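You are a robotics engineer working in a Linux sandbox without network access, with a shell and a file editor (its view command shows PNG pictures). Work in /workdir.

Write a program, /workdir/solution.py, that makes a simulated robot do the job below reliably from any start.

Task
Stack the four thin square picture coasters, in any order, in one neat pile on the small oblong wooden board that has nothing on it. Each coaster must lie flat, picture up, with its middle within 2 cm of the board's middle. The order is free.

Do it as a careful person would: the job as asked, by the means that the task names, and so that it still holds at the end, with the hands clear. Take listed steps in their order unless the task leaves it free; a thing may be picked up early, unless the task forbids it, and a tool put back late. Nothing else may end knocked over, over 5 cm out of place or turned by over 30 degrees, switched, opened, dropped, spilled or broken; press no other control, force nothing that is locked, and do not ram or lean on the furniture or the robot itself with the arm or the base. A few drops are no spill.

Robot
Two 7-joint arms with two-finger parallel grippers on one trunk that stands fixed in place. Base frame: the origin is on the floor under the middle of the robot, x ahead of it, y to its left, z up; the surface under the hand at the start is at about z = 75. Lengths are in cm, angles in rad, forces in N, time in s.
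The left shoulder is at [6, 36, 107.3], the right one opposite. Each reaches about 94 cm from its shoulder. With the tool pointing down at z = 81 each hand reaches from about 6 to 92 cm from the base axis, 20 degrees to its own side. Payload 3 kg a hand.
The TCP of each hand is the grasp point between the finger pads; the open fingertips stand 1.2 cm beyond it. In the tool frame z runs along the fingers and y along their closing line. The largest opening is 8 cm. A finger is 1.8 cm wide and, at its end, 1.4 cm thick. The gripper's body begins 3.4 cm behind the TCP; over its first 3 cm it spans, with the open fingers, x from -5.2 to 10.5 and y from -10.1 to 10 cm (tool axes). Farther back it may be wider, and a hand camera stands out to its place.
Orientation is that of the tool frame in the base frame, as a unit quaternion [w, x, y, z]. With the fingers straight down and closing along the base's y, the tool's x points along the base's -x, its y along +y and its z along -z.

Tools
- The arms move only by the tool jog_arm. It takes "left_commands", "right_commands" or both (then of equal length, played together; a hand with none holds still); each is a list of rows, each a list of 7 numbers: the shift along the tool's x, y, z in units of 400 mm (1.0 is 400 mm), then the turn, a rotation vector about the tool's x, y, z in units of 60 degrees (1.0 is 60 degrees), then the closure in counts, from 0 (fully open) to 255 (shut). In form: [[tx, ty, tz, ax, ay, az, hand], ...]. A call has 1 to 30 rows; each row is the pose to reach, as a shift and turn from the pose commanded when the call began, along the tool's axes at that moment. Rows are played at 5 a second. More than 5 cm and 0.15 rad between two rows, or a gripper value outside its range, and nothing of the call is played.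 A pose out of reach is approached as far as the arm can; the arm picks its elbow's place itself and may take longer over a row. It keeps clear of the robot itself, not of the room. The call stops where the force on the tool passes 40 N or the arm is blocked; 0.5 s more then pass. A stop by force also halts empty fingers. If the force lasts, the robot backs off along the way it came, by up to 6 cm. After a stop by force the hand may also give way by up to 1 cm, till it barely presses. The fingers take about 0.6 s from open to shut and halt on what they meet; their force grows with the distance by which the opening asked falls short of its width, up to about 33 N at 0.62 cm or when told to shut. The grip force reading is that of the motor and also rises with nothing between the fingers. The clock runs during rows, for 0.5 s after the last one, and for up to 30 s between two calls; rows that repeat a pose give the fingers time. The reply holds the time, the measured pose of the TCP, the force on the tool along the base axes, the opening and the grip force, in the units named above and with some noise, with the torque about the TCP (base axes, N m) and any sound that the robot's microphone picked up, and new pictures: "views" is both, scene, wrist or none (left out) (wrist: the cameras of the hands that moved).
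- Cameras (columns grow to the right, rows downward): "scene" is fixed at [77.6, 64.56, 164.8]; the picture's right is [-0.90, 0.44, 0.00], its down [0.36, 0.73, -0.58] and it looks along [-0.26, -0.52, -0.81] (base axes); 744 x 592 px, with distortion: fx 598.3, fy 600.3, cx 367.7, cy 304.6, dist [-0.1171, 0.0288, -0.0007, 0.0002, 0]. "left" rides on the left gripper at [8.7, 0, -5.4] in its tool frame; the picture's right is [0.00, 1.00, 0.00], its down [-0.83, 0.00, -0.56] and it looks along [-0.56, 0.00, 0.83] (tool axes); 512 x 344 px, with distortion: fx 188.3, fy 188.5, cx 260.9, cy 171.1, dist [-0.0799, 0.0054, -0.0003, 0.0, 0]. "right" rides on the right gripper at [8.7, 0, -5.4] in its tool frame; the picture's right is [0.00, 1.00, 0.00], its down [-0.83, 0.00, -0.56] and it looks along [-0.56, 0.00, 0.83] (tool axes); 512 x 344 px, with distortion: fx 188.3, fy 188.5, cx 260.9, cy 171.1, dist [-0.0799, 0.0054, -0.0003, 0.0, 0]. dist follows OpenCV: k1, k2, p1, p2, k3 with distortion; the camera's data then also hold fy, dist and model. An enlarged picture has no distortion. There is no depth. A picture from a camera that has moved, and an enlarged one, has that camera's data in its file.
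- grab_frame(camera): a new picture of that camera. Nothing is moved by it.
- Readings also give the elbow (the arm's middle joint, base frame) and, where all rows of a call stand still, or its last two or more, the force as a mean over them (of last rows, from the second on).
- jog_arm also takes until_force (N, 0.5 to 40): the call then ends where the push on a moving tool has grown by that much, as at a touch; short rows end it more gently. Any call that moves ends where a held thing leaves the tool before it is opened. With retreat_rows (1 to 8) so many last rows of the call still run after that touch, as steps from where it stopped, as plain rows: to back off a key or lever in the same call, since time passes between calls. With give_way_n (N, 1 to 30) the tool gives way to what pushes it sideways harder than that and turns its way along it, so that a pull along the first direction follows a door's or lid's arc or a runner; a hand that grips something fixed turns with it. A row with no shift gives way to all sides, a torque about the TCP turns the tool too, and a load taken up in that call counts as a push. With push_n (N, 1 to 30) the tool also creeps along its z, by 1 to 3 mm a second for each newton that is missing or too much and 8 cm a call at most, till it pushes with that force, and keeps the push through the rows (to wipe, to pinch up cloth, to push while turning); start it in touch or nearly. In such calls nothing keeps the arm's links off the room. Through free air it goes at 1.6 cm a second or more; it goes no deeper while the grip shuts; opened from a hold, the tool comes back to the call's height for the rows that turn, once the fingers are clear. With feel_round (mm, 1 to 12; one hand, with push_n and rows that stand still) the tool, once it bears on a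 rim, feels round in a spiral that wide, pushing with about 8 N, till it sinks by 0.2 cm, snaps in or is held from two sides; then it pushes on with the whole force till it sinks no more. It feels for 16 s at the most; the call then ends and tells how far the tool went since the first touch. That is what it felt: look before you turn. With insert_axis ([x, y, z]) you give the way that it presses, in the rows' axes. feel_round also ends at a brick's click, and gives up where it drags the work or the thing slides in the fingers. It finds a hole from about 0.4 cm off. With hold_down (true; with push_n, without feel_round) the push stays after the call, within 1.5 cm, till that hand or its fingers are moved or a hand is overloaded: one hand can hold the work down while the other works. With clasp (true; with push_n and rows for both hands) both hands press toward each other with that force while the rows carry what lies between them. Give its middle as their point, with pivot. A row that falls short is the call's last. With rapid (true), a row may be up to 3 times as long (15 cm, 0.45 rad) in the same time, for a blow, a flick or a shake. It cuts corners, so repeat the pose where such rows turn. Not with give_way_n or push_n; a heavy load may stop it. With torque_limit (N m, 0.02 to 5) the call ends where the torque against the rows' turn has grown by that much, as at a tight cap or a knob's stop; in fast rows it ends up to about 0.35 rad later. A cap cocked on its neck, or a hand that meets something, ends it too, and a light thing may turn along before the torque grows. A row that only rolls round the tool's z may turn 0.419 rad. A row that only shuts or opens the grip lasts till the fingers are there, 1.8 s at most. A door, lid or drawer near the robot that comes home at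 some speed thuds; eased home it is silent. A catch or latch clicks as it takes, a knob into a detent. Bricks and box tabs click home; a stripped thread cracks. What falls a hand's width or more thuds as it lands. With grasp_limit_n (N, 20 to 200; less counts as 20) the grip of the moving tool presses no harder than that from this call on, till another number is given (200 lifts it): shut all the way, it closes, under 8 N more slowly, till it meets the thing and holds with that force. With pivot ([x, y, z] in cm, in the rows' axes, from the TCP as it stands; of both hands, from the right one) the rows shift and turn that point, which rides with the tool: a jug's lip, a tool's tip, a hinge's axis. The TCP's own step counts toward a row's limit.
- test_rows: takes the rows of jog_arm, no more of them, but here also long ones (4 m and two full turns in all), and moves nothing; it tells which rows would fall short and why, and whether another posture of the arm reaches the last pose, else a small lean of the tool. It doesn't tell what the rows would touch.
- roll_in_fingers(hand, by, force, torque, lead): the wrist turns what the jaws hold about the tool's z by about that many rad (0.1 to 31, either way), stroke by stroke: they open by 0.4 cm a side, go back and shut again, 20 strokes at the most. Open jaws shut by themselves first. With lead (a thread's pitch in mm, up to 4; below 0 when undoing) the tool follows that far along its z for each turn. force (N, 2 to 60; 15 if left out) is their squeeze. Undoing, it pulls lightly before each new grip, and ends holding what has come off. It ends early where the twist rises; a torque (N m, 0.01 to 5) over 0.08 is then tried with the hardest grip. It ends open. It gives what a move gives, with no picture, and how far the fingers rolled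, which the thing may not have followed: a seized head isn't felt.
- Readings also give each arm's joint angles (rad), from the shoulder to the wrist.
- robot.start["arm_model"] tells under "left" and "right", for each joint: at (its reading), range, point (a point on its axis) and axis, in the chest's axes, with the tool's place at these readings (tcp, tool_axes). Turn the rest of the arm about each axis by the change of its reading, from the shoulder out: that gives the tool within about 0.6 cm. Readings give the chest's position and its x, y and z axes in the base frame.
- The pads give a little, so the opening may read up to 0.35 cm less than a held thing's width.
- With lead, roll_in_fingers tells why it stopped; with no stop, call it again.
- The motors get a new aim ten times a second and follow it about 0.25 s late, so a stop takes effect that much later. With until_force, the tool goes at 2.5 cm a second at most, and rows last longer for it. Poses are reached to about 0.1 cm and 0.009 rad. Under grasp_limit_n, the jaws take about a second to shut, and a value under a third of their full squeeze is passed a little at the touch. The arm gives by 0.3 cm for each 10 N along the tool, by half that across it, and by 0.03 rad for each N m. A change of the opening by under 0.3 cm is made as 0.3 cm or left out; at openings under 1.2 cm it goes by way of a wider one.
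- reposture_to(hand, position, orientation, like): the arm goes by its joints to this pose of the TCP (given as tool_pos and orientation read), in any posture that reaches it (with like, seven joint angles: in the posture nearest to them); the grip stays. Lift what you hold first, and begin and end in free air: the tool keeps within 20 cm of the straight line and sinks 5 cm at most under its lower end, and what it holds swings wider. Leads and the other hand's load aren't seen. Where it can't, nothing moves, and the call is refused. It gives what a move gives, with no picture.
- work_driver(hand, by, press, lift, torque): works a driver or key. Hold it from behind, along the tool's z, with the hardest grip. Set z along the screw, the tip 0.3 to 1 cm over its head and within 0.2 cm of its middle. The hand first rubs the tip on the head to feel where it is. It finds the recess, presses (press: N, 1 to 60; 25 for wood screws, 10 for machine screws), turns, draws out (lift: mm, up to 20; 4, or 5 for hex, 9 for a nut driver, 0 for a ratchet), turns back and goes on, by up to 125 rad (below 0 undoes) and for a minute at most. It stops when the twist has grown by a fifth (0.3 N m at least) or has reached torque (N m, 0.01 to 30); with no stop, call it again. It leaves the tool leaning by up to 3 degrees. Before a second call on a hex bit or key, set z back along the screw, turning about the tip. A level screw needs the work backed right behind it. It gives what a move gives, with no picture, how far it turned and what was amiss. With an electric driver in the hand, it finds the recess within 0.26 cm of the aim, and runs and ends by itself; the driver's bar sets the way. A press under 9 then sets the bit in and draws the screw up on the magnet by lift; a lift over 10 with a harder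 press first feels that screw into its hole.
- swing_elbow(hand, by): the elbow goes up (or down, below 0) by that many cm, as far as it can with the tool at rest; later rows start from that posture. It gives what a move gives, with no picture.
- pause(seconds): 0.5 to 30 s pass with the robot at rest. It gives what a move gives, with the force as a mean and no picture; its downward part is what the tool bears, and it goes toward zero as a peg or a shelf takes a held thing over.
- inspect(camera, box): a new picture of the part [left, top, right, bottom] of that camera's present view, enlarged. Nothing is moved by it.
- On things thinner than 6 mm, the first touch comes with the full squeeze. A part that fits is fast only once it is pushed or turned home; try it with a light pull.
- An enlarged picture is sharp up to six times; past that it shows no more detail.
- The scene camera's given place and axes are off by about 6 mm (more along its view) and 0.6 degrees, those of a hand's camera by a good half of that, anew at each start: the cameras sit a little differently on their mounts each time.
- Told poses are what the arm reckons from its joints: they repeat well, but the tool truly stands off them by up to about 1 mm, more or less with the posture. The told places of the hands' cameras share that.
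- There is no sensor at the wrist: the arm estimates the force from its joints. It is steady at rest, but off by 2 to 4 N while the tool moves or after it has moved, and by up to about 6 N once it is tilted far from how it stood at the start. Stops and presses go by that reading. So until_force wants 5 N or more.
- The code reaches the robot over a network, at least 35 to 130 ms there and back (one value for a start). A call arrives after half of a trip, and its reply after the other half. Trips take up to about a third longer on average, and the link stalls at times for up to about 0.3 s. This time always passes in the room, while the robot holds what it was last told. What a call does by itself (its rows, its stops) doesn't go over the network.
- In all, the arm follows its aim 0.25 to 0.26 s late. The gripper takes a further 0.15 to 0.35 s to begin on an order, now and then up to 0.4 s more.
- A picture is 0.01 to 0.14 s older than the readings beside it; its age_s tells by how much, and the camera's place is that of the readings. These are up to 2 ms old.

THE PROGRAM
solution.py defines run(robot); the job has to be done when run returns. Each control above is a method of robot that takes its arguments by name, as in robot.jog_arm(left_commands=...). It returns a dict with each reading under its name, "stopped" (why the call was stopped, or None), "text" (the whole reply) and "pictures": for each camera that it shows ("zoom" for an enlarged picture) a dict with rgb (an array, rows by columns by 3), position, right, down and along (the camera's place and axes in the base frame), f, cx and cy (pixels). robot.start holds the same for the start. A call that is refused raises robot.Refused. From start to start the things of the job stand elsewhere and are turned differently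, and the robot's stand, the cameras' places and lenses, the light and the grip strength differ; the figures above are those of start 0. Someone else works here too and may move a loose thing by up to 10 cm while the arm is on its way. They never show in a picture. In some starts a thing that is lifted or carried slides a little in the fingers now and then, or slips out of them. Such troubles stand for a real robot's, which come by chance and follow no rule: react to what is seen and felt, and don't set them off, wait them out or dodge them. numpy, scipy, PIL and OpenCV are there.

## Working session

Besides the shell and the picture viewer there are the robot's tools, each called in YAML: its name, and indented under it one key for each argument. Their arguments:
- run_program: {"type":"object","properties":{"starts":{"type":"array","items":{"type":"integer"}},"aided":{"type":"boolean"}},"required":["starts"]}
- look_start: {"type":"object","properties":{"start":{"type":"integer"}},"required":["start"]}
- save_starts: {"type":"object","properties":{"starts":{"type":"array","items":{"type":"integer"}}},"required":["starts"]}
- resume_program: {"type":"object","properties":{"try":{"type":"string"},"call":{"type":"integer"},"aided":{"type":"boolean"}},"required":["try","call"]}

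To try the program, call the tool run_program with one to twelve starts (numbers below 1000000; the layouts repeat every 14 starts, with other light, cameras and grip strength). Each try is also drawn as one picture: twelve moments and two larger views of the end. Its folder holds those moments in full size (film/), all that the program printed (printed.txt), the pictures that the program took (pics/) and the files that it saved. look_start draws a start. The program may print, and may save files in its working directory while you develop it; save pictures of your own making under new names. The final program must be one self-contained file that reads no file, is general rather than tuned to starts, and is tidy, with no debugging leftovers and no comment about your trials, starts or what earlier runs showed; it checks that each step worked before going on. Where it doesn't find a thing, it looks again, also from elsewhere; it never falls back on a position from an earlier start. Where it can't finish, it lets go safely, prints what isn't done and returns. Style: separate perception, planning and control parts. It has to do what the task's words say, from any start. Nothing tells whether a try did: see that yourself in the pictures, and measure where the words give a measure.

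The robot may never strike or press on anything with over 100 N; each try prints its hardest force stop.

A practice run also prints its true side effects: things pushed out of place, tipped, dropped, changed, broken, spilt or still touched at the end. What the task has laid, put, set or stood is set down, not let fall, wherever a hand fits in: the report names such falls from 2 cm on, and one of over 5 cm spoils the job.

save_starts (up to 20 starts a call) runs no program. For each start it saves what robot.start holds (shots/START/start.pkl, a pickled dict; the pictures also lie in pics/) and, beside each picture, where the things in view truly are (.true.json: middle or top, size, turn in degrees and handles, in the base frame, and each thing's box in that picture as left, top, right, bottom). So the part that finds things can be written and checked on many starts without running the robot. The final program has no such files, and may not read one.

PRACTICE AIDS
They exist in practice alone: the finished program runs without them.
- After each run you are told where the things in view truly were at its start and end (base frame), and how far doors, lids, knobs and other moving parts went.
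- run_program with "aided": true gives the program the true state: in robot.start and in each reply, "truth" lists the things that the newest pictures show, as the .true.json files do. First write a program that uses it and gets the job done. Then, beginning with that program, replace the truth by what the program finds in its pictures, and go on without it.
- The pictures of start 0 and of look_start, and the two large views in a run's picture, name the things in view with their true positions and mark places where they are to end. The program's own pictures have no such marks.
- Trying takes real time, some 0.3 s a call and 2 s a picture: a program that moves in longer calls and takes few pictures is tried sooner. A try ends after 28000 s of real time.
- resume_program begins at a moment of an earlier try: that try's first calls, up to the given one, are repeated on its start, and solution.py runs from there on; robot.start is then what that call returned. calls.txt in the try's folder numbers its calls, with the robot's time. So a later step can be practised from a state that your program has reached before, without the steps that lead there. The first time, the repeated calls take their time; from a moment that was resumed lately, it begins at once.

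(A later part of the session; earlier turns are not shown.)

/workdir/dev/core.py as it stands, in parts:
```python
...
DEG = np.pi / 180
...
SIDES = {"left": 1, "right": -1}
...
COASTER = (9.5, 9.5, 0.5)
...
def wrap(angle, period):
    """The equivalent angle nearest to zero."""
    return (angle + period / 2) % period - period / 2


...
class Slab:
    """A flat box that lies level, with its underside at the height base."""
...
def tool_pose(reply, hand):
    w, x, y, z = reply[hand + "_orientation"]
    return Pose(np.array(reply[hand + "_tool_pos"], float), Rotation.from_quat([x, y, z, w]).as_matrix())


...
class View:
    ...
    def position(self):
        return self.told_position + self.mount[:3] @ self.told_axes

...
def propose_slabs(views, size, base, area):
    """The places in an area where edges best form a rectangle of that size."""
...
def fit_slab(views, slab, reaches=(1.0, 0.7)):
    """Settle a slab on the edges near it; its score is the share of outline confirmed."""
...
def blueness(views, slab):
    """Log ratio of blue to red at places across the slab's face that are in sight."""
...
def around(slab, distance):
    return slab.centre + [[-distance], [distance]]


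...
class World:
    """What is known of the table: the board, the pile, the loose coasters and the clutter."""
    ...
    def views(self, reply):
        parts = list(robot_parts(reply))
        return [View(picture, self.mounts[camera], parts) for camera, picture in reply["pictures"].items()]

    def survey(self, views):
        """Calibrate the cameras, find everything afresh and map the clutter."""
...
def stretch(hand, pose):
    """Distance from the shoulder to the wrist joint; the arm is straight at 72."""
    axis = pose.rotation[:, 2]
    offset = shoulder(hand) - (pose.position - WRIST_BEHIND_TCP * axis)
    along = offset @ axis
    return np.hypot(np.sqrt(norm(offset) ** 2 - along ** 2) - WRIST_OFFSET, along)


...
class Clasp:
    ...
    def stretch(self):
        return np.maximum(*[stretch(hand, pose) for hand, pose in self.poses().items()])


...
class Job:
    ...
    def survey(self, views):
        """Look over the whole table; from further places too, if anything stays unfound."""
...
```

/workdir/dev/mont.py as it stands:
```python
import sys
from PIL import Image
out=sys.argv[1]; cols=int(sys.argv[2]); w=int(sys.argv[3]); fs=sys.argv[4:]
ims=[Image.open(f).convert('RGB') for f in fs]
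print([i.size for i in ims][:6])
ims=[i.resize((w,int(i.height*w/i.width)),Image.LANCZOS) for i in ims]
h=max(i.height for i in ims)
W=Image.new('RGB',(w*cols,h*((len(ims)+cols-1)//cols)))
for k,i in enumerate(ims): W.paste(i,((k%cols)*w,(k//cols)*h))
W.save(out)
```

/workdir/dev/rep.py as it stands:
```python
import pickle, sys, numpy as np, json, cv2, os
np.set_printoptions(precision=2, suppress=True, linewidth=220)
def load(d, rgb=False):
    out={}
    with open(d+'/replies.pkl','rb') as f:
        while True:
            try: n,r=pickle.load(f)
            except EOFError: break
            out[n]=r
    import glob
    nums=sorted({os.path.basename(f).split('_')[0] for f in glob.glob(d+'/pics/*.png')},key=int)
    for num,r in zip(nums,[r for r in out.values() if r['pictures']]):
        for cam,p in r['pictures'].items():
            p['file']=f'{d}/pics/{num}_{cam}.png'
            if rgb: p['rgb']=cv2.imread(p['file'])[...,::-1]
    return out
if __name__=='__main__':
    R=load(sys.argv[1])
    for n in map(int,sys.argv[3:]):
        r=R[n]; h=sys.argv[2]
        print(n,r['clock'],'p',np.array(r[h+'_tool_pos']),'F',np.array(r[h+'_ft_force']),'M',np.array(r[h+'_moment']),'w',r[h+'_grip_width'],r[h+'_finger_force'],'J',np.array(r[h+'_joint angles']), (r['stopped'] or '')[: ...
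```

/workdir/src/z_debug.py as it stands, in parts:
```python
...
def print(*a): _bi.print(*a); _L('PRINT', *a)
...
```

View /workdir/my/a.png

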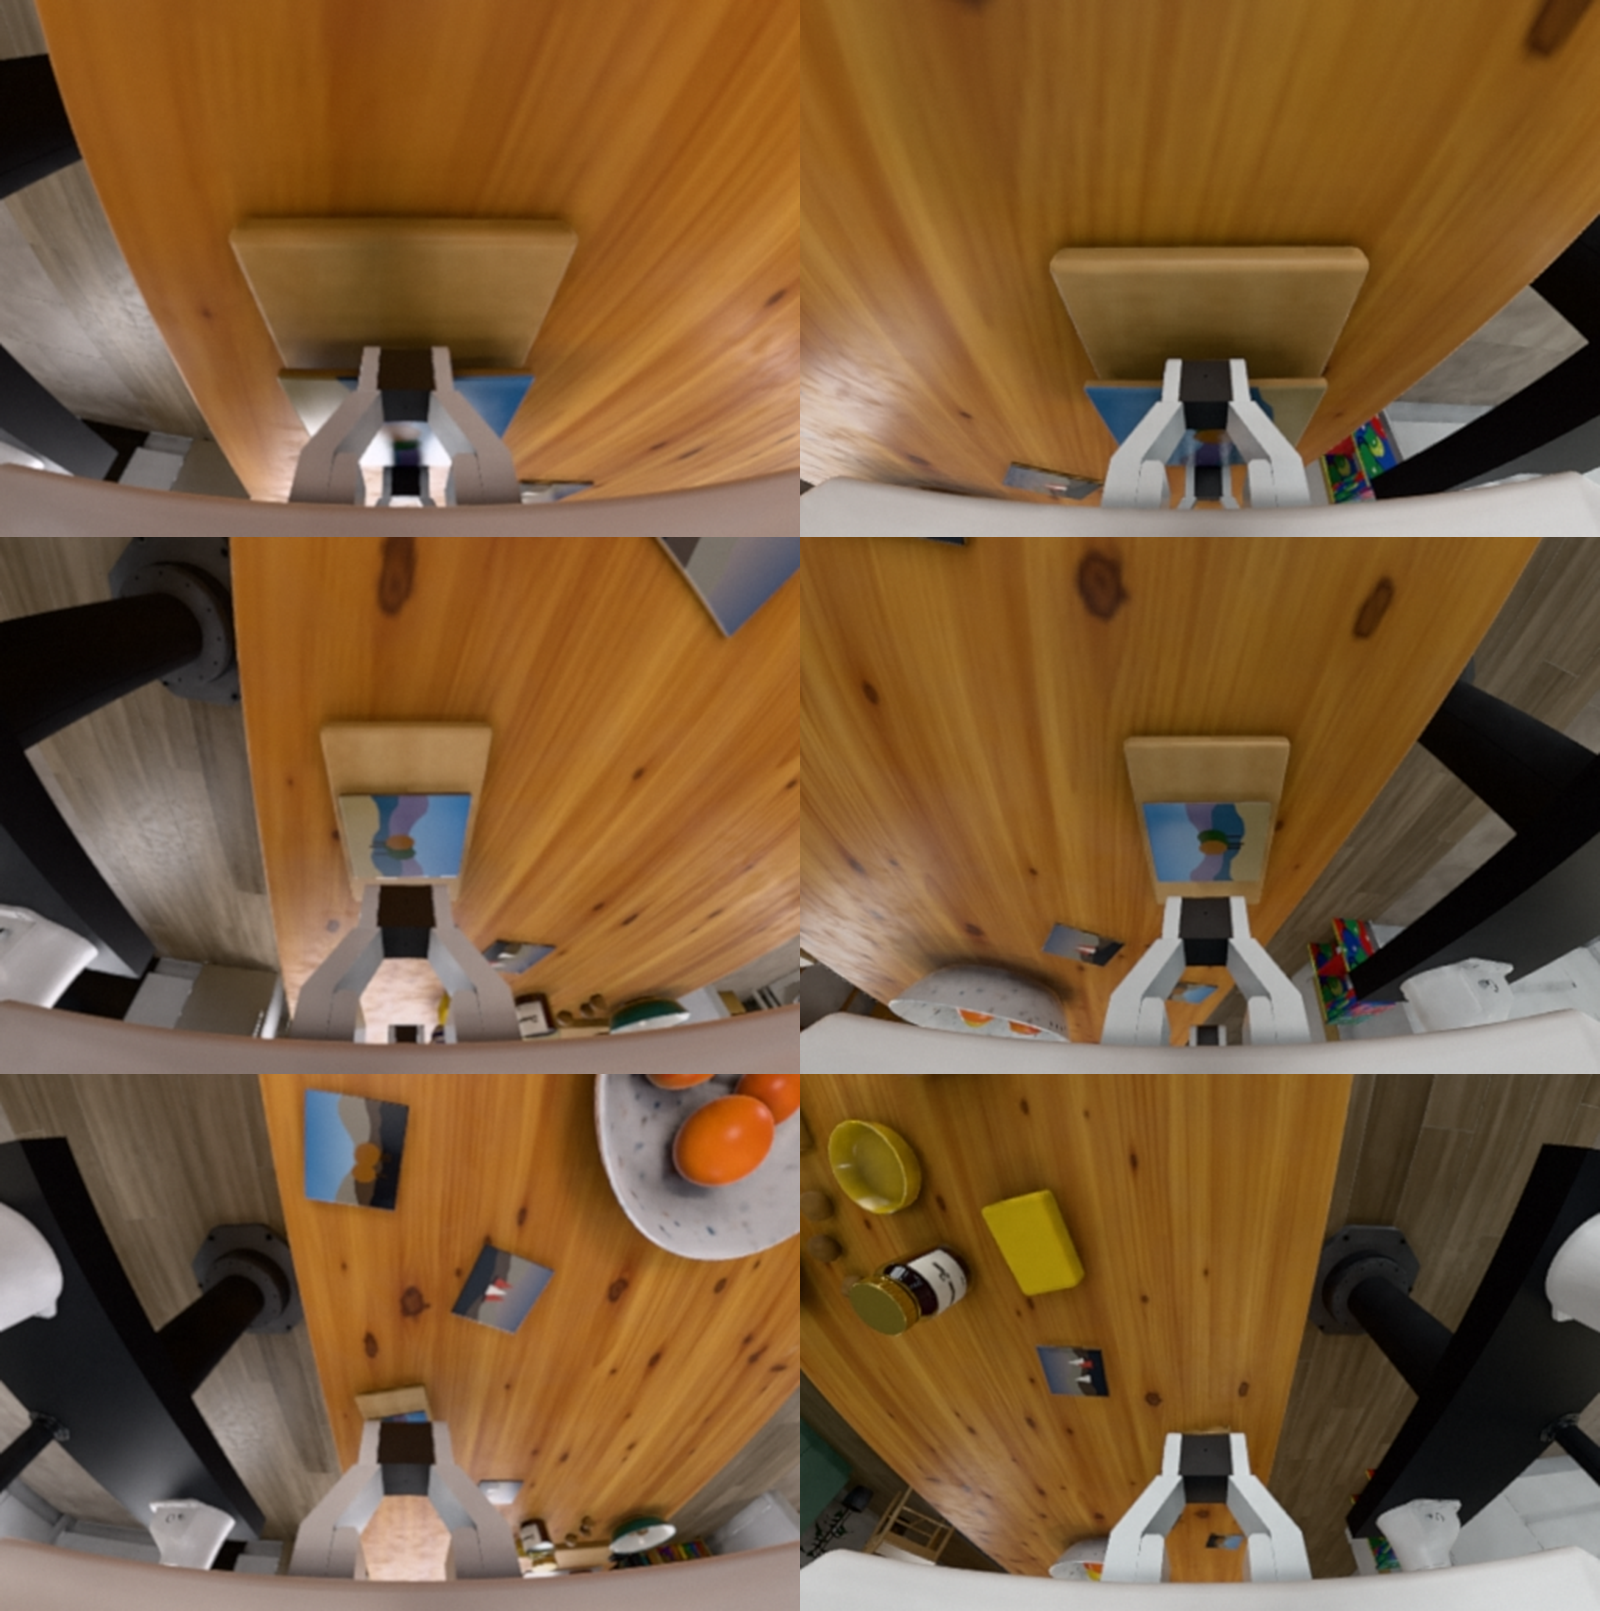

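```bash
cd /workdir && cat > dev/t5.py <<'EOF'
import sys; sys.path.insert(0,'/workdir/dev')
from rep import *
from core import *
import re
def F(x): return 'None' if x is None else '(%.2f %.2f) %5.1f s%.2f'%(*x.centre,wrap(x.yaw/DEG,90 if x.size==COASTER else 180),x.score)
for s in map(int,sys.argv[1:]):
    d='/workdir/runs/010_start%d'%s
    R=load(d,True); w=World()
    w.survey(sum([w.views(R[n]) for n in (0,1,3,4)],[]))
    print('start',s,'board',F(w.board),w.mounts)
    log=open(d+'/log.txt').read()
    k=0
    for m in re.finditer(r'\[ *(\d+) [ \d.]+\]   carry \[(.*?)\] (\S+) (\S+) both ->',log):
        n=int(m[1]); c=np.array(m[2].split(),float); yaw=float(m[3]); h=float(m[4])
        V=w.views(R[n])
        print(n,'carry: board',F(fit_slab(V,w.board)),[F(fit_slab([v],w.board)) for v in V])
        for dz in (-0.2,-0.08,0.1):
            print('    held',dz,F(fit_slab(V,Slab(COASTER,c,yaw,h+dz))),[F(fit_slab([v],Slab(COASTER,c,yaw,h+dz))) for v in V])
        n2=min(j for j in R if j>n and R[j]['pictures']); V=w.views(R[n2]); t=Slab(COASTER,c,yaw,76.2+0.5*k)
        print(n2,'laid: board',F(fit_slab(V,w.board)),'coaster',F(fit_slab(V,t)),F(fit_slab(V,t,(0.5,0.4))),np.percentile(blueness(V,t),[8,50,92]))
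        n3=min(j for j in R if j>n2 and R[j]['pictures']); V=w.views(R[n3])
        print(n3,'rest: board',F(fit_slab(V,w.board)),'coaster',F(fit_slab(V,t)),np.percentile(blueness(V,t),[8,50,92]))
        k+=1
EOF
python3 dev/t5.py 0 13 5 8
```

```text
start 0 board (59.24 4.55) -77.5 s0.99 {'scene': array([-0.35,  0.08, -0.17,  0.02, -0.01, -0.  ]), 'left': array([ 0.12,  0.34,  0.35,  0.  , -0.  ,  0.  ]), 'right': array([ 0.09, -0.15, -0.28,  0.  , -0.  , -0.  ])}
13 carry: board (59.23 4.60) -77.8 s0.72 ['(59.11 4.32) -77.5 s0.83', '(59.14 4.85) -77.2 s0.80', '(59.25 4.60) -77.8 s0.57']
    held -0.2 (59.38 4.63)  11.7 s0.80 ['(59.24 4.55)  12.6 s0.00', '(58.98 4.88)  15.1 s0.60', '(59.28 4.31)  10.5 s0.19']
    held -0.08 (59.32 4.61)  12.9 s0.81 ['(59.24 4.55)  12.6 s0.00', '(59.06 4.72)  16.0 s0.72', '(59.20 4.48)  10.9 s0.61']
    held 0.1 (59.24 4.49)  16.2 s0.60 ['(59.24 4.55)  12.6 s0.00', '(59.24 4.49)  16.2 s0.60', '(59.24 4.55)  13.5 s0.31']
15 laid: board (59.25 4.67) -77.9 s0.76 coaster (59.21 4.50)  13.0 s0.58 (59.23 4.51)  13.0 s0.86 [-0.49  0.31  0.77]
16 rest: board (59.20 4.53) -77.1 s0.95 coaster (59.16 4.53)  13.0 s0.42 [-0.34  0.41  0.86]
47 carry: board (59.23 4.58) -77.9 s0.69 ['(59.17 4.39) -78.1 s0.88', '(59.14 4.84) -77.5 s0.74', '(59.28 4.55) -77.9 s0.68']
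    held -0.2 (59.48 4.66)  11.1 s0.93 ['(59.44 4.56)  14.1 s0.56', '(59.38 4.31)  14.6 s0.85', '(59.42 4.84)  10.8 s0.87']
    held -0.08 (59.31 4.65)  11.0 s0.89 ['(59.42 4.62)  14.7 s0.56', '(59.31 4.16)  13.3 s0.85', '(59.24 4.99)  10.9 s0.86']
    held 0.1 (59.06 4.65)  11.2 s0.87 ['(59.49 4.56)  14.4 s0.56', '(59.14 3.83)  13.1 s0.85', '(58.94 5.23)  10.4 s0.86']
49 laid: board (59.25 4.65) -77.8 s0.71 coaster (59.90 4.68)  10.4 s0.89 (59.80 4.57)  11.7 s0.94 [-0.33 -0.05  0.19]
50 rest: board (59.21 4.54) -77.2 s0.90 coaster (59.94 4.61)  10.7 s0.70 [-0.2  0.1  0.3]
91 carry: board (59.24 4.62) -78.0 s0.70 ['(59.18 4.37) -77.3 s0.79', '(59.28 4.86) -78.7 s0.59', '(59.30 4.61) -77.7 s0.60']
    held -0.2 (59.31 4.67)  12.4 s0.91 ['(59.24 4.55)  12.6 s0.00', '(59.28 4.45)  14.2 s0.82', '(59.28 4.77)  12.2 s0.85']
    held -0.08 (59.26 4.36)  12.2 s0.90 ['(59.24 4.55)  12.6 s0.00', '(59.20 4.25)  13.7 s0.82', '(59.15 4.90)  12.6 s0.83']
    held 0.1 (59.05 4.36)  12.1 s0.88 ['(59.24 4.55)  12.6 s0.00', '(59.09 3.93)  13.2 s0.82', '(59.06 4.55)  13.0 s0.83']
93 laid: board (59.27 4.66) -77.8 s0.93 coaster (59.42 4.84)  11.4 s0.94 (59.41 4.83)  11.6 s0.98 [-0.41 -0.02  0.21]
94 rest: board (59.15 4.51) -77.0 s0.84 coaster (59.59 4.99)  10.3 s0.61 [-0.35  0.14  0.34]
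142 carry: board (59.33 4.37) -78.5 s0.61 ['(59.20 4.34) -77.3 s0.84', '(58.93 5.24) -76.6 s0.65', '(59.39 4.28) -78.2 s0.63']
    held -0.2 (59.60 4.44)  10.8 s0.80 ['(59.24 4.55)  12.6 s0.00', '(59.27 4.59)  14.5 s0.72', '(59.73 4.33)  12.2 s0.57']
    held -0.08 (59.64 4.39)  10.7 s0.80 ['(59.24 4.55)  12.6 s0.00', '(59.34 4.40)  14.3 s0.72', '(59.90 4.84)  14.8 s0.61']
    held 0.1 (59.71 4.90)  10.8 s0.74 ['(59.24 4.55)  12.6 s0.00', '(59.54 4.95)  12.8 s0.56', '(59.65 4.57)   9.8 s0.57']
144 laid: board (59.33 4.28) -77.9 s0.75 coaster (59.65 4.86)  14.4 s0.51 (59.28 4.62)  11.9 s0.80 [-0.69  0.21  0.83]
145 rest: board (59.36 3.81) -76.7 s0.51 coaster (59.93 4.29)  12.8 s0.69 [-0.7   0.32  0.83]
start 13 board (71.20 11.96)  -0.4 s0.99 {'scene': array([-0.47,  0.37, -0.14, -0.  , -0.  ,  0.  ]), 'left': array([ 0.2 ,  0.1 , -0.42, -0.  , -0.  ,  0.  ]), 'right': array([-0.03,  0.3 , -0.31,  0.  ,  0.  ,  0.01])}
21 carry: board (71.21 11.95)  -0.3 s0.74 ['(70.80 11.90)   0.1 s0.81', '(71.00 12.02)  -0.0 s0.59', '(71.23 11.92)  -1.2 s0.92']
    held -0.2 (71.18 11.84)  -0.2 s0.87 ['(71.01 11.79)   0.6 s0.76', '(71.04 11.92)   2.6 s0.78', '(71.33 11.55)   2.0 s0.85']
    held -0.08 (71.06 11.85)  -0.2 s0.85 ['(71.06 11.77)   0.4 s0.76', '(70.85 12.14)   3.0 s0.79', '(71.19 11.74)   2.0 s0.85']
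    held 0.1 (70.90 12.20)  -0.5 s0.81 ['(71.21 11.71)   0.5 s0.76', '(70.60 11.83)   3.4 s0.79', '(70.98 12.03)   2.1 s0.85']
23 laid: board (71.21 11.88)  -0.5 s0.96 coaster (71.18 11.99)   1.6 s0.53 (71.19 11.96)   1.1 s0.69 [-0.35 -0.04  0.19]
24 rest: board (71.13 11.97)  -0.3 s0.96 coaster (71.17 11.94)  -0.7 s0.69 [-0.4  -0.07  0.19]
67 carry: board (71.21 11.94)  -0.4 s0.80 ['(70.79 11.90)   0.1 s0.91', '(71.02 12.00)  -0.4 s0.66', '(71.25 11.93)  -0.6 s0.95']
    held -0.2 (70.97 12.06)  -1.8 s0.63 ['(71.57 12.09)   1.1 s0.77', '(70.73 11.42)   1.6 s0.86', '(70.99 12.45)  -0.7 s0.74']
    held -0.08 (70.80 12.24)  -2.3 s0.65 ['(71.66 12.02)   1.2 s0.82', '(70.55 11.22)   2.3 s0.86', '(70.81 12.60)  -1.2 s0.87']
    held 0.1 (71.99 11.73)   5.9 s0.46 ['(71.79 11.89)   1.4 s0.87', '(70.35 10.99)   1.4 s0.85', '(70.61 12.82)  -0.6 s0.87']
69 laid: board (71.19 11.83)  -0.6 s0.97 coaster (71.29 11.78)  -0.1 s0.92 (71.29 11.89)  -0.1 s0.96 [-0.45  0.42  0.75]
70 rest: board (71.14 11.92)  -0.3 s0.91 coaster (71.35 11.86)   0.7 s0.81 [-0.48  0.33  0.76]
119 carry: board (71.23 11.98)  -0.7 s0.78 ['(70.84 12.00)  -0.6 s0.87', '(71.03 12.01)  -0.4 s0.52', '(71.24 11.89)  -1.1 s0.95']
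    held -0.2 (71.23 11.89)  -2.2 s0.86 ['(71.58 11.96)  -0.0 s0.80', '(71.01 11.78)   1.4 s0.79', '(71.34 11.70)   0.4 s0.85']
    held -0.08 (71.10 12.13)  -2.1 s0.72 ['(71.68 11.96)   0.4 s0.80', '(70.91 12.09)   0.8 s0.78', '(71.22 11.90)   0.4 s0.83']
    held 0.1 (70.95 12.23)  -2.5 s0.89 ['(71.80 11.96)   0.4 s0.80', '(70.69 11.78)   1.2 s0.78', '(71.04 12.19)   0.5 s0.83']
121 laid: board (71.21 11.89)  -0.4 s0.94 coaster (71.21 11.52)  -1.6 s0.66 (71.22 11.72)  -1.2 s0.80 [-0.71  0.11  0.75]
122 rest: board (71.14 11.95)  -0.4 s0.93 coaster (71.29 11.24)   2.0 s0.65 [-0.76  0.07  0.73]
170 carry: board (71.20 11.93)  -0.3 s0.68 ['(70.83 11.97)  -0.3 s0.87', '(71.04 12.00)  -0.3 s0.54', '(71.23 11.65)  -1.3 s0.95']
    held -0.2 (71.20 12.18)  -2.5 s0.82 ['(72.08 11.97)   1.8 s0.61', '(71.01 11.65)   0.8 s0.79', '(71.27 12.10)  -1.1 s0.85']
    held -0.08 (71.07 12.16)  -2.4 s0.91 ['(72.16 11.97)   1.1 s0.66', '(70.88 11.69)   0.9 s0.78', '(71.15 12.21)  -1.1 s0.85']
    held 0.1 (70.92 12.17)  -2.4 s0.92 ['(71.14 11.96)  -3.0 s0.68', '(70.75 11.48)  -0.1 s0.78', '(70.98 12.47)  -0.9 s0.85']
172 laid: board (71.20 11.98)  -0.5 s0.96 coaster (71.10 11.22)  -0.4 s0.70 (71.12 11.65)  -0.6 s0.80 [-0.48 -0.03  0.2 ]
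173 rest: board (71.15 11.95)  -0.3 s0.86 coaster (71.16 11.33)   1.2 s0.70 [-0.44 -0.09  0.19]
start 5 board (59.35 -1.53)  16.2 s0.99 {'scene': array([-0.2 , -0.19,  1.01,  0.01, -0.  , -0.01]), 'left': array([ 0.16,  0.03,  0.38,  0.  , -0.  ,  0.  ]), 'right': array([-0.04, -0.18, -0.79,  0.01, -0.  , -0.  ])}
13 carry: board (59.44 -1.57)  16.7 s0.83 ['(59.20 -1.64)  16.7 s0.89', '(59.33 -1.53)  17.0 s0.71', '(59.47 -1.59)  16.7 s0.96']
    held -0.2 (59.19 -1.75)  18.6 s0.80 ['(59.07 -1.60)  15.2 s0.77', '(59.37 -1.01)  13.4 s0.18', '(59.48 -2.10)  16.3 s0.00']
    held -0.08 (59.38 -1.83)  17.3 s0.74 ['(59.19 -1.57)  14.9 s0.77', '(59.43 -1.15)  14.4 s0.56', '(59.46 -1.95)  15.9 s0.18']
    held 0.1 (59.38 -1.49)  18.4 s0.83 ['(59.38 -1.52)  14.9 s0.77', '(59.50 -1.30)  16.3 s0.56', '(59.27 -1.66)  16.3 s0.60']
15 laid: board (59.42 -1.59)  16.1 s0.97 coaster (59.33 -1.58)  15.4 s0.84 (59.33 -1.59)  15.5 s0.86 [-0.42  0.08  0.76]
16 rest: board (59.34 -1.53)  16.3 s0.97 coaster (59.19 -1.59)  15.9 s0.94 [-0.68  0.18  0.78]
24 carry: board (59.43 -1.52)  16.2 s0.81 ['(58.88 -1.67)  16.2 s0.90', '(59.37 -1.63)  17.0 s0.84', '(59.51 -1.53)  16.7 s0.82']
    held -0.2 (59.17 -1.71)  18.3 s0.47 ['(59.25 -1.67)  17.5 s0.68', '(58.73 -1.85)  17.9 s0.84', '(58.62 -1.00)  17.0 s0.87']
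    held -0.08 (59.34 -1.64)  17.5 s0.47 ['(59.39 -1.64)  17.8 s0.68', '(58.63 -2.10)  18.1 s0.85', '(58.40 -0.84)  16.8 s0.87']
    held 0.1 (59.78 -1.57)  20.8 s0.45 ['(59.59 -1.55)  17.4 s0.68', '(58.50 -2.42)  17.9 s0.85', '(58.19 -0.87)  17.8 s0.87']
26 laid: board (59.41 -1.62)  16.2 s0.95 coaster (59.27 -1.52)  17.4 s0.89 (59.28 -1.54)  17.4 s0.98 [-0.47  0.22  0.52]
27 rest: board (59.34 -1.53)  16.3 s0.97 coaster (59.23 -1.55)  16.9 s0.78 [-0.41  0.44  0.78]
43 carry: board (59.45 -1.52)  16.4 s0.76 ['(58.99 -1.65)  16.3 s0.89', '(59.37 -1.65)  16.0 s0.74', '(59.50 -1.52)  16.5 s0.89']
    held -0.2 (59.52 -1.41)  14.8 s0.84 ['(59.58 -1.49)  16.8 s0.70', '(59.43 -1.47)  16.4 s0.81', '(59.51 -1.45)  13.8 s0.87']
    held -0.08 (59.43 -1.41)  14.8 s0.58 ['(59.72 -1.47)  16.8 s0.65', '(59.35 -1.69)  16.2 s0.84', '(59.35 -1.35)  14.6 s0.87']
    held 0.1 (59.26 -1.86)  14.9 s0.66 ['(60.10 -2.02)  17.7 s0.71', '(59.22 -2.07)  16.5 s0.85', '(59.07 -1.53)  13.7 s0.85']
45 laid: board (59.39 -1.57)  16.1 s0.93 coaster (59.53 -1.83)  16.2 s0.91 (59.53 -1.80)  16.0 s0.93 [-0.25 -0.08  0.19]
46 rest: board (59.33 -1.53)  16.3 s0.97 coaster (59.34 -0.92)  16.7 s0.63 [-0.35  0.01  0.22]
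68 carry: board (59.41 -1.52)  16.2 s0.79 ['(58.69 -1.75)  16.3 s0.83', '(59.37 -1.50)  16.4 s0.93', '(59.47 -1.58)  16.5 s0.89']
    held -0.2 (59.24 -1.33)  15.7 s0.58 ['(59.47 -1.15)  13.7 s0.83', '(59.36 -2.07)  17.3 s0.87', '(59.16 -1.15)  15.8 s0.82']
    held -0.08 (59.18 -1.74)  15.9 s0.56 ['(59.65 -1.66)  16.5 s0.69', '(59.28 -2.29)  17.5 s0.87', '(58.95 -1.12)  14.7 s0.85']
    held 0.1 (59.02 -1.93)  16.3 s0.54 ['(59.50 -1.73)  16.8 s0.36', '(59.12 -2.55)  17.5 s0.85', '(58.64 -0.93)  14.8 s0.82']
70 laid: board (59.39 -1.60)  16.2 s0.88 coaster (59.44 -1.68)  16.9 s0.90 (59.40 -1.55)  16.9 s0.98 [-0.29 -0.05  0.17]
71 rest: board (59.34 -1.53)  16.3 s0.97 coaster (59.26 -1.01)  17.0 s0.68 [-0.36  0.02  0.21]
start 8 board (83.82 3.67) -36.8 s0.95 {'scene': array([-0.34,  0.84, -0.77, -0.01,  0.01,  0.  ]), 'left': array([-0.27,  0.23, -0.07,  0.  ,  0.  , -0.  ]), 'right': array([-0.07, -0.  ,  0.41,  0.  ,  0.  ,  0.  ])}
13 carry: board (84.18 3.89) -38.2 s0.20 ['(84.23 3.81) -37.8 s0.47', '(84.33 3.35) -37.7 s0.21', '(84.27 3.93) -38.7 s0.13']
    held -0.2 (83.65 4.06) -38.1 s0.74 ['(84.16 3.53) -35.6 s0.92', '(83.90 4.43) -38.4 s0.84', '(83.53 3.79) -36.0 s0.87']
    held -0.08 (83.62 3.99) -37.5 s0.69 ['(84.16 3.47) -35.8 s0.92', '(83.65 4.39) -38.8 s0.84', '(83.46 4.03) -36.2 s0.84']
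    held 0.1 (84.17 3.38) -36.2 s0.48 ['(84.16 3.33) -35.8 s0.92', '(83.24 4.28) -39.0 s0.84', '(83.43 4.42) -35.9 s0.84']
15 laid: board (84.65 3.57) -40.9 s0.09 coaster (83.87 3.47) -36.1 s0.93 (83.87 3.47) -36.1 s0.95 [-0.25  0.11  0.58]
16 rest: board (83.64 3.30) -36.1 s0.29 coaster (83.92 3.52) -36.8 s0.89 [-0.15 -0.03  0.19]
36 carry: board (83.41 4.45) -37.4 s0.42 ['(84.14 3.88) -38.7 s0.42', '(82.92 3.90) -38.1 s0.34', '(83.58 4.50) -39.0 s0.34']
    held -0.2 (83.97 3.48) -38.1 s0.90 ['(84.13 3.37) -38.4 s0.75', '(84.07 3.70) -37.6 s0.88', '(84.05 3.51) -37.0 s0.88']
    held -0.08 (83.78 3.55) -38.1 s0.84 ['(84.11 3.30) -38.2 s0.75', '(83.83 3.70) -37.9 s0.88', '(84.00 3.78) -37.2 s0.88']
    held 0.1 (83.50 3.67) -38.2 s0.82 ['(83.88 3.19) -34.6 s0.89', '(83.64 3.95) -37.5 s0.86', '(83.51 3.63) -37.2 s0.86']
38 laid: board (84.41 2.99) -33.6 s0.12 coaster (83.74 3.26) -38.1 s0.94 (83.79 3.34) -38.2 s0.97 [-0.24  0.12  0.44]
39 rest: board (83.84 3.21) -38.8 s0.29 coaster (83.92 3.32) -38.5 s0.88 [-0.17  0.    0.15]
81 carry: board (83.59 4.54) -37.1 s0.33 ['(84.25 4.03) -37.4 s0.38', '(83.18 4.16) -38.5 s0.44', '(83.52 4.43) -37.5 s0.29']
    held -0.2 (83.50 3.71) -38.0 s0.78 ['(83.92 3.27) -35.3 s0.71', '(83.80 4.13) -38.7 s0.88', '(83.48 3.64) -37.1 s0.85']
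    held -0.08 (83.33 3.81) -38.4 s0.73 ['(83.90 3.18) -34.7 s0.75', '(83.51 4.08) -38.3 s0.87', '(83.44 3.87) -36.5 s0.85']
    held 0.1 (83.04 3.93) -38.3 s0.72 ['(83.91 3.07) -35.2 s0.72', '(83.09 4.00) -38.5 s0.86', '(83.39 4.26) -36.5 s0.85']
83 laid: board (83.92 4.24) -34.2 s0.11 coaster (83.72 3.17) -37.9 s0.87 (83.86 3.36) -37.8 s0.92 [-0.43  0.4   0.97]
84 rest: board (83.74 3.51) -38.9 s0.34 coaster (83.85 3.33) -37.9 s0.90 [-0.35  0.07  0.54]
```

```bash
cd /workdir && cat > dev/t6.py <<'EOF'
import sys; sys.path.insert(0,'/workdir/dev')
from rep import *
from core import *
def F(x): return 'None' if x is None else '(%.2f %.2f) %5.1f s%.2f'%(*x.centre,wrap(x.yaw/DEG,90 if x.size==COASTER else 180),x.score)
files=[]
for s,n,c,yaw in ((13,38,(65.5,-42),-21),(13,37,(65.5,-42),-21),(0,71,(64.2,24.9),-19)):
    R=load('/workdir/runs/010_start%d'%s,True); w=World()
    w.survey(sum([w.views(R[k]) for k in (0,1,3,4)],[]))
    V=w.views(R[n]); t=Slab(COASTER,np.array(c),yaw*DEG,75.)
    print(s,n,F(fit_slab(V,t)),F(fit_slab(V,t,(.5,.4))),[F(fit_slab([v],t)) for v in V],np.percentile(blueness(V,t),[8,50,92]),len(blueness(V,t)))
    print([F(x) for x in propose_slabs(V,COASTER,75.,around(t,13))])
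    files+=[p['file'] for p in R[n]['pictures'].values()]
os.system('python3 /workdir/dev/mont.py /workdir/my/a.png 2 700 '+' '.join(files))
rows=[]
for s in (0,5,8,13):
    R=load('/workdir/runs/010_start%d'%s)
    for n,r in R.items():
        if 'left_tool_pos' in r and n>7:
            for h in SIDES:
                p=tool_pose(r,h)
                if p.position[2]<78: rows.append((round(stretch(h,p)),s,h[0],*np.round(r[h+'_joint angles'],1)))
for r in sorted(set(rows))[:60:2]: print(*r)
EOF
python3 dev/t6.py
```

```text
[(512, 344), (512, 344), (512, 344), (512, 344)]
13 38 (65.46 -42.00) -21.1 s0.97 (65.46 -42.01) -21.1 s0.97 ['(65.46 -42.00) -21.1 s0.97'] [-0.61 -0.44  0.91] 29
['(65.40 -42.10) -20.0 s0.45']
13 37 (65.49 -42.12) -21.1 s0.97 (65.49 -42.11) -21.1 s0.97 ['(65.49 -42.12) -21.1 s0.97'] [-0.6   0.27  0.92] 63
['(65.40 -42.10) -20.0 s0.51', '(68.40 -43.60) -30.0 s0.27', '(72.00 -45.10) -25.0 s0.20', '(78.30 -52.30)  -5.0 s0.20']
0 71 (64.17 25.01) -19.9 s0.98 (64.17 25.01) -19.8 s0.98 ['(64.13 25.13) -19.0 s0.96', '(64.21 24.87) -19.2 s0.95'] [-0.41  0.02  0.32] 81
['(64.10 25.10) -20.0 s0.94', '(59.60 16.70) -20.0 s0.24', '(52.10 35.00)  -5.0 s0.22']
28 8 r -1.2 0.5 0.9 2.7 -1.6 0.7 -0.4
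29 8 r -1.2 0.5 1.0 2.7 -1.5 0.8 -0.4
30 8 r -2.3 -0.4 2.3 2.8 -0.4 0.1 -1.1
31 8 l -1.2 0.7 1.1 2.6 -1.6 0.9 -0.4
31 8 r -2.3 -0.4 2.4 2.7 -0.3 0.2 -1.1
33 8 l -1.2 0.7 1.0 2.5 -1.5 0.9 -0.4
34 8 l -1.1 0.7 1.0 2.5 -1.5 1.0 -0.4
35 8 r -2.2 -0.5 2.4 2.6 -0.2 0.2 -1.2
36 8 r -0.9 0.6 0.9 2.4 -1.4 0.9 -0.4
38 8 r -0.8 0.7 0.9 2.4 -1.3 0.9 -0.4
39 8 l -0.9 0.8 1.0 2.4 -1.4 1.0 -0.4
39 13 l -1.2 0.7 0.9 2.3 -1.5 0.9 -0.7
40 13 r -0.8 0.8 0.8 2.3 -1.6 0.4 0.0
41 5 l -0.9 0.8 0.9 2.3 -1.2 0.6 -0.7
41 5 r -0.7 0.7 0.6 2.2 -1.5 0.3 0.0
41 13 r -0.8 0.8 0.8 2.2 -1.6 0.4 0.0
42 0 l -0.9 0.8 0.9 2.3 -1.4 0.9 -0.6
42 8 l -0.6 0.7 0.9 2.3 -1.2 1.0 -0.3
42 13 l -0.8 0.7 0.9 2.2 -1.3 0.9 -0.5
43 0 l -0.8 0.8 0.9 2.2 -1.3 1.0 -0.5
43 8 l -0.6 0.8 0.8 2.2 -1.7 0.5 0.3
44 0 l -0.7 0.8 0.9 2.2 -1.3 1.0 -0.4
44 13 l -0.7 0.8 0.9 2.2 -1.3 1.0 -0.4
45 0 l -0.6 0.8 0.8 2.2 -1.2 1.0 -0.4
45 13 l -1.0 1.0 1.0 2.2 -1.2 0.8 -1.3
46 8 r -0.5 0.8 0.7 2.1 -1.6 0.6 0.3
46 13 l -1.0 1.0 1.0 2.1 -1.1 0.7 -0.9
46 13 r -1.0 0.9 0.9 2.1 -1.3 0.6 -0.8
47 13 l -1.0 1.0 1.0 2.1 -1.1 0.7 -1.0
48 5 l -0.4 0.8 0.6 2.1 -1.1 0.5 -0.0
```

View /workdir/my/a.png

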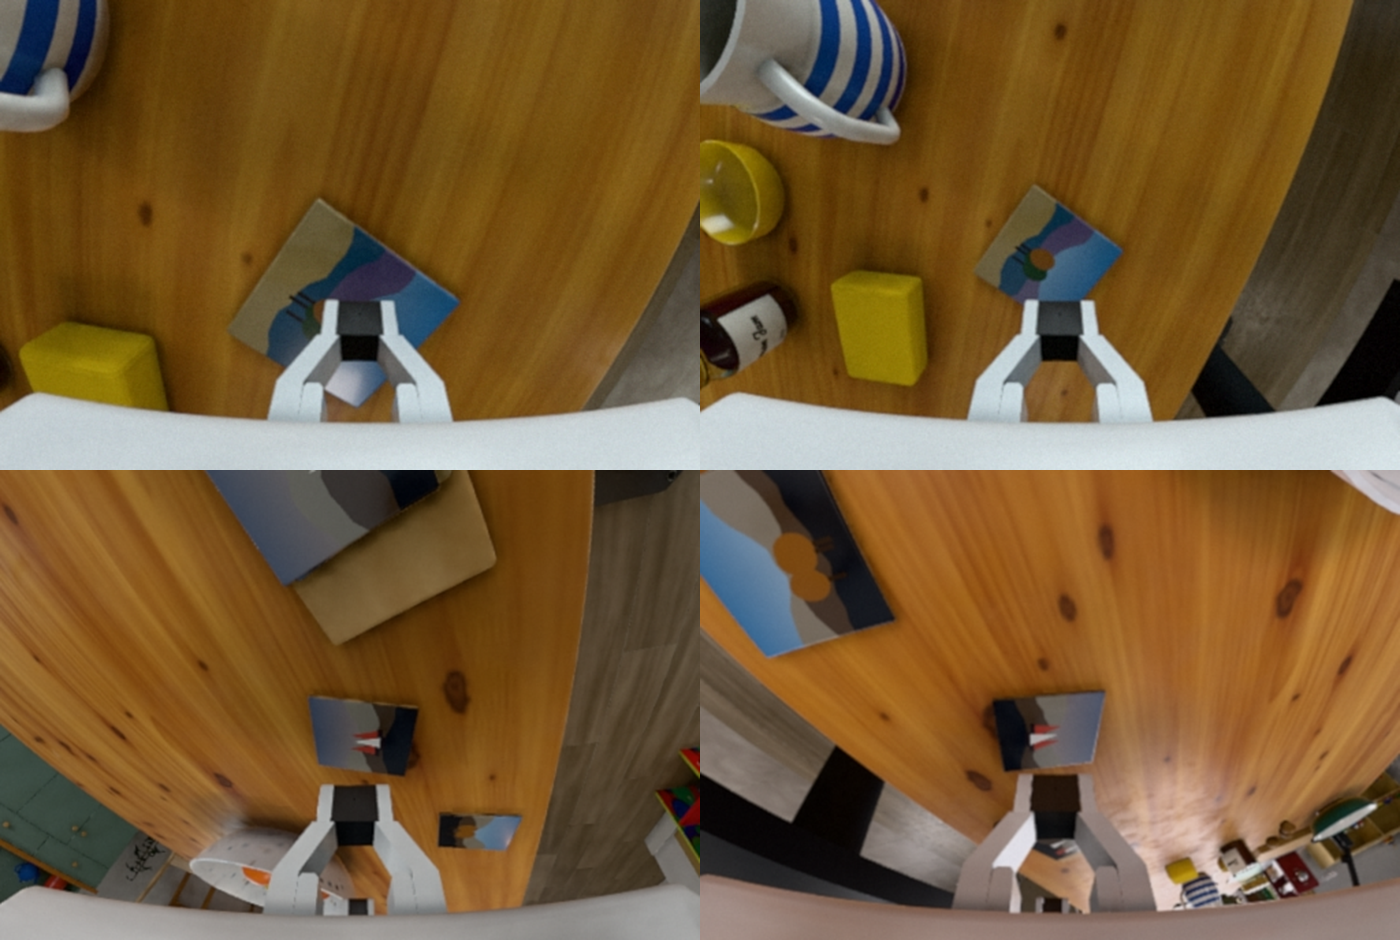

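```bash
cd /workdir && grep -v 'joints allow' runs/010_start0/log.txt | awk '{n=substr($0,2,3)+0} n>=60 && n<=72' | cut -c1-300
```

```text
[ 61 213.0]   find_slabs 18 views [19.00 11.00 1.20] 75.00 [[46.24 -8.45] [72.24 17.55]] -> [] 
[ 61 213.0]   find_slabs 18 views [9.50 9.50 0.50] 75.00 -> [S([71.72 29.65] -19 z75.00 s0.97) S([54.79 44.45] -10 z75.00 s0.85)] 
[ 61 213.0]   update 18 views -> None board S([59.24  4.55] -78 z75.00 s0.99) loose [S([71.72 29.65] -19 z75.00 s0.97) S([54.79 44.45] -10 z75.00 s0.85)] pile []
[ 62 213.0] SLIDE S([71.72 29.65] -19 z75.00 s0.97) Slide(left [ 20.   0. -90.] spot [0. 0.] shift [-8. -5.])
[ 63 223.3]   find_slabs 1 views [9.50 9.50 0.50] 75.00 [[58.72 16.65] [84.72 42.65]] -> [S([71.86 29.76] -19 z75.00 s0.80)] 
[ 64 224.8]   find_slabs 1 views [9.50 9.50 0.50] 75.00 [[58.86 16.76] [84.86 42.76]] -> [S([71.85 29.69] -19 z75.00 s0.75)] 
[ 68 238.6]   find_slabs 1 views [9.50 9.50 0.50] 75.00 [[50.85 11.69] [76.85 37.69]] -> [S([64.29 25.04] -19 z75.00 s0.85)] 
[ 70 241.3] STACK S([64.29 25.04] -19 z75.00 s0.97) Clasp([64.29 25.04] -19 lean 10 back 3.0)
[ 71 246.6]   find_slabs 2 views [9.50 9.50 0.50] 75.00 [[51.29 12.04] [77.29 38.04]] -> [] 
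[ 71 246.6]   stack raised a coaster is not where it was 
[ 71 246.6] PRINT Setback: a coaster is not where it was
[ 72 251.9]   find_slabs 3 views [19.00 11.00 1.20] 75.00 [[46.24 -8.45] [72.24 17.55]] -> [] 
[ 72 251.9]   find_slabs 3 views [9.50 9.50 0.50] 75.00 -> [S([64.22 24.92] -19 z75.00 s0.97) S([54.82 44.45] -10 z75.00 s0.91) S([59.49  3.11] 10 z75.00 s0.75)] 
[ 72 251.9]   update 3 views -> None board S([59.24  4.55] -78 z75.00 s0.99) loose [S([64.22 24.92] -19 z75.00 s0.97) S([54.82 44.45] -10 z75.00 s0.91)] pile []
[ 72 251.9] SURVEY []
```

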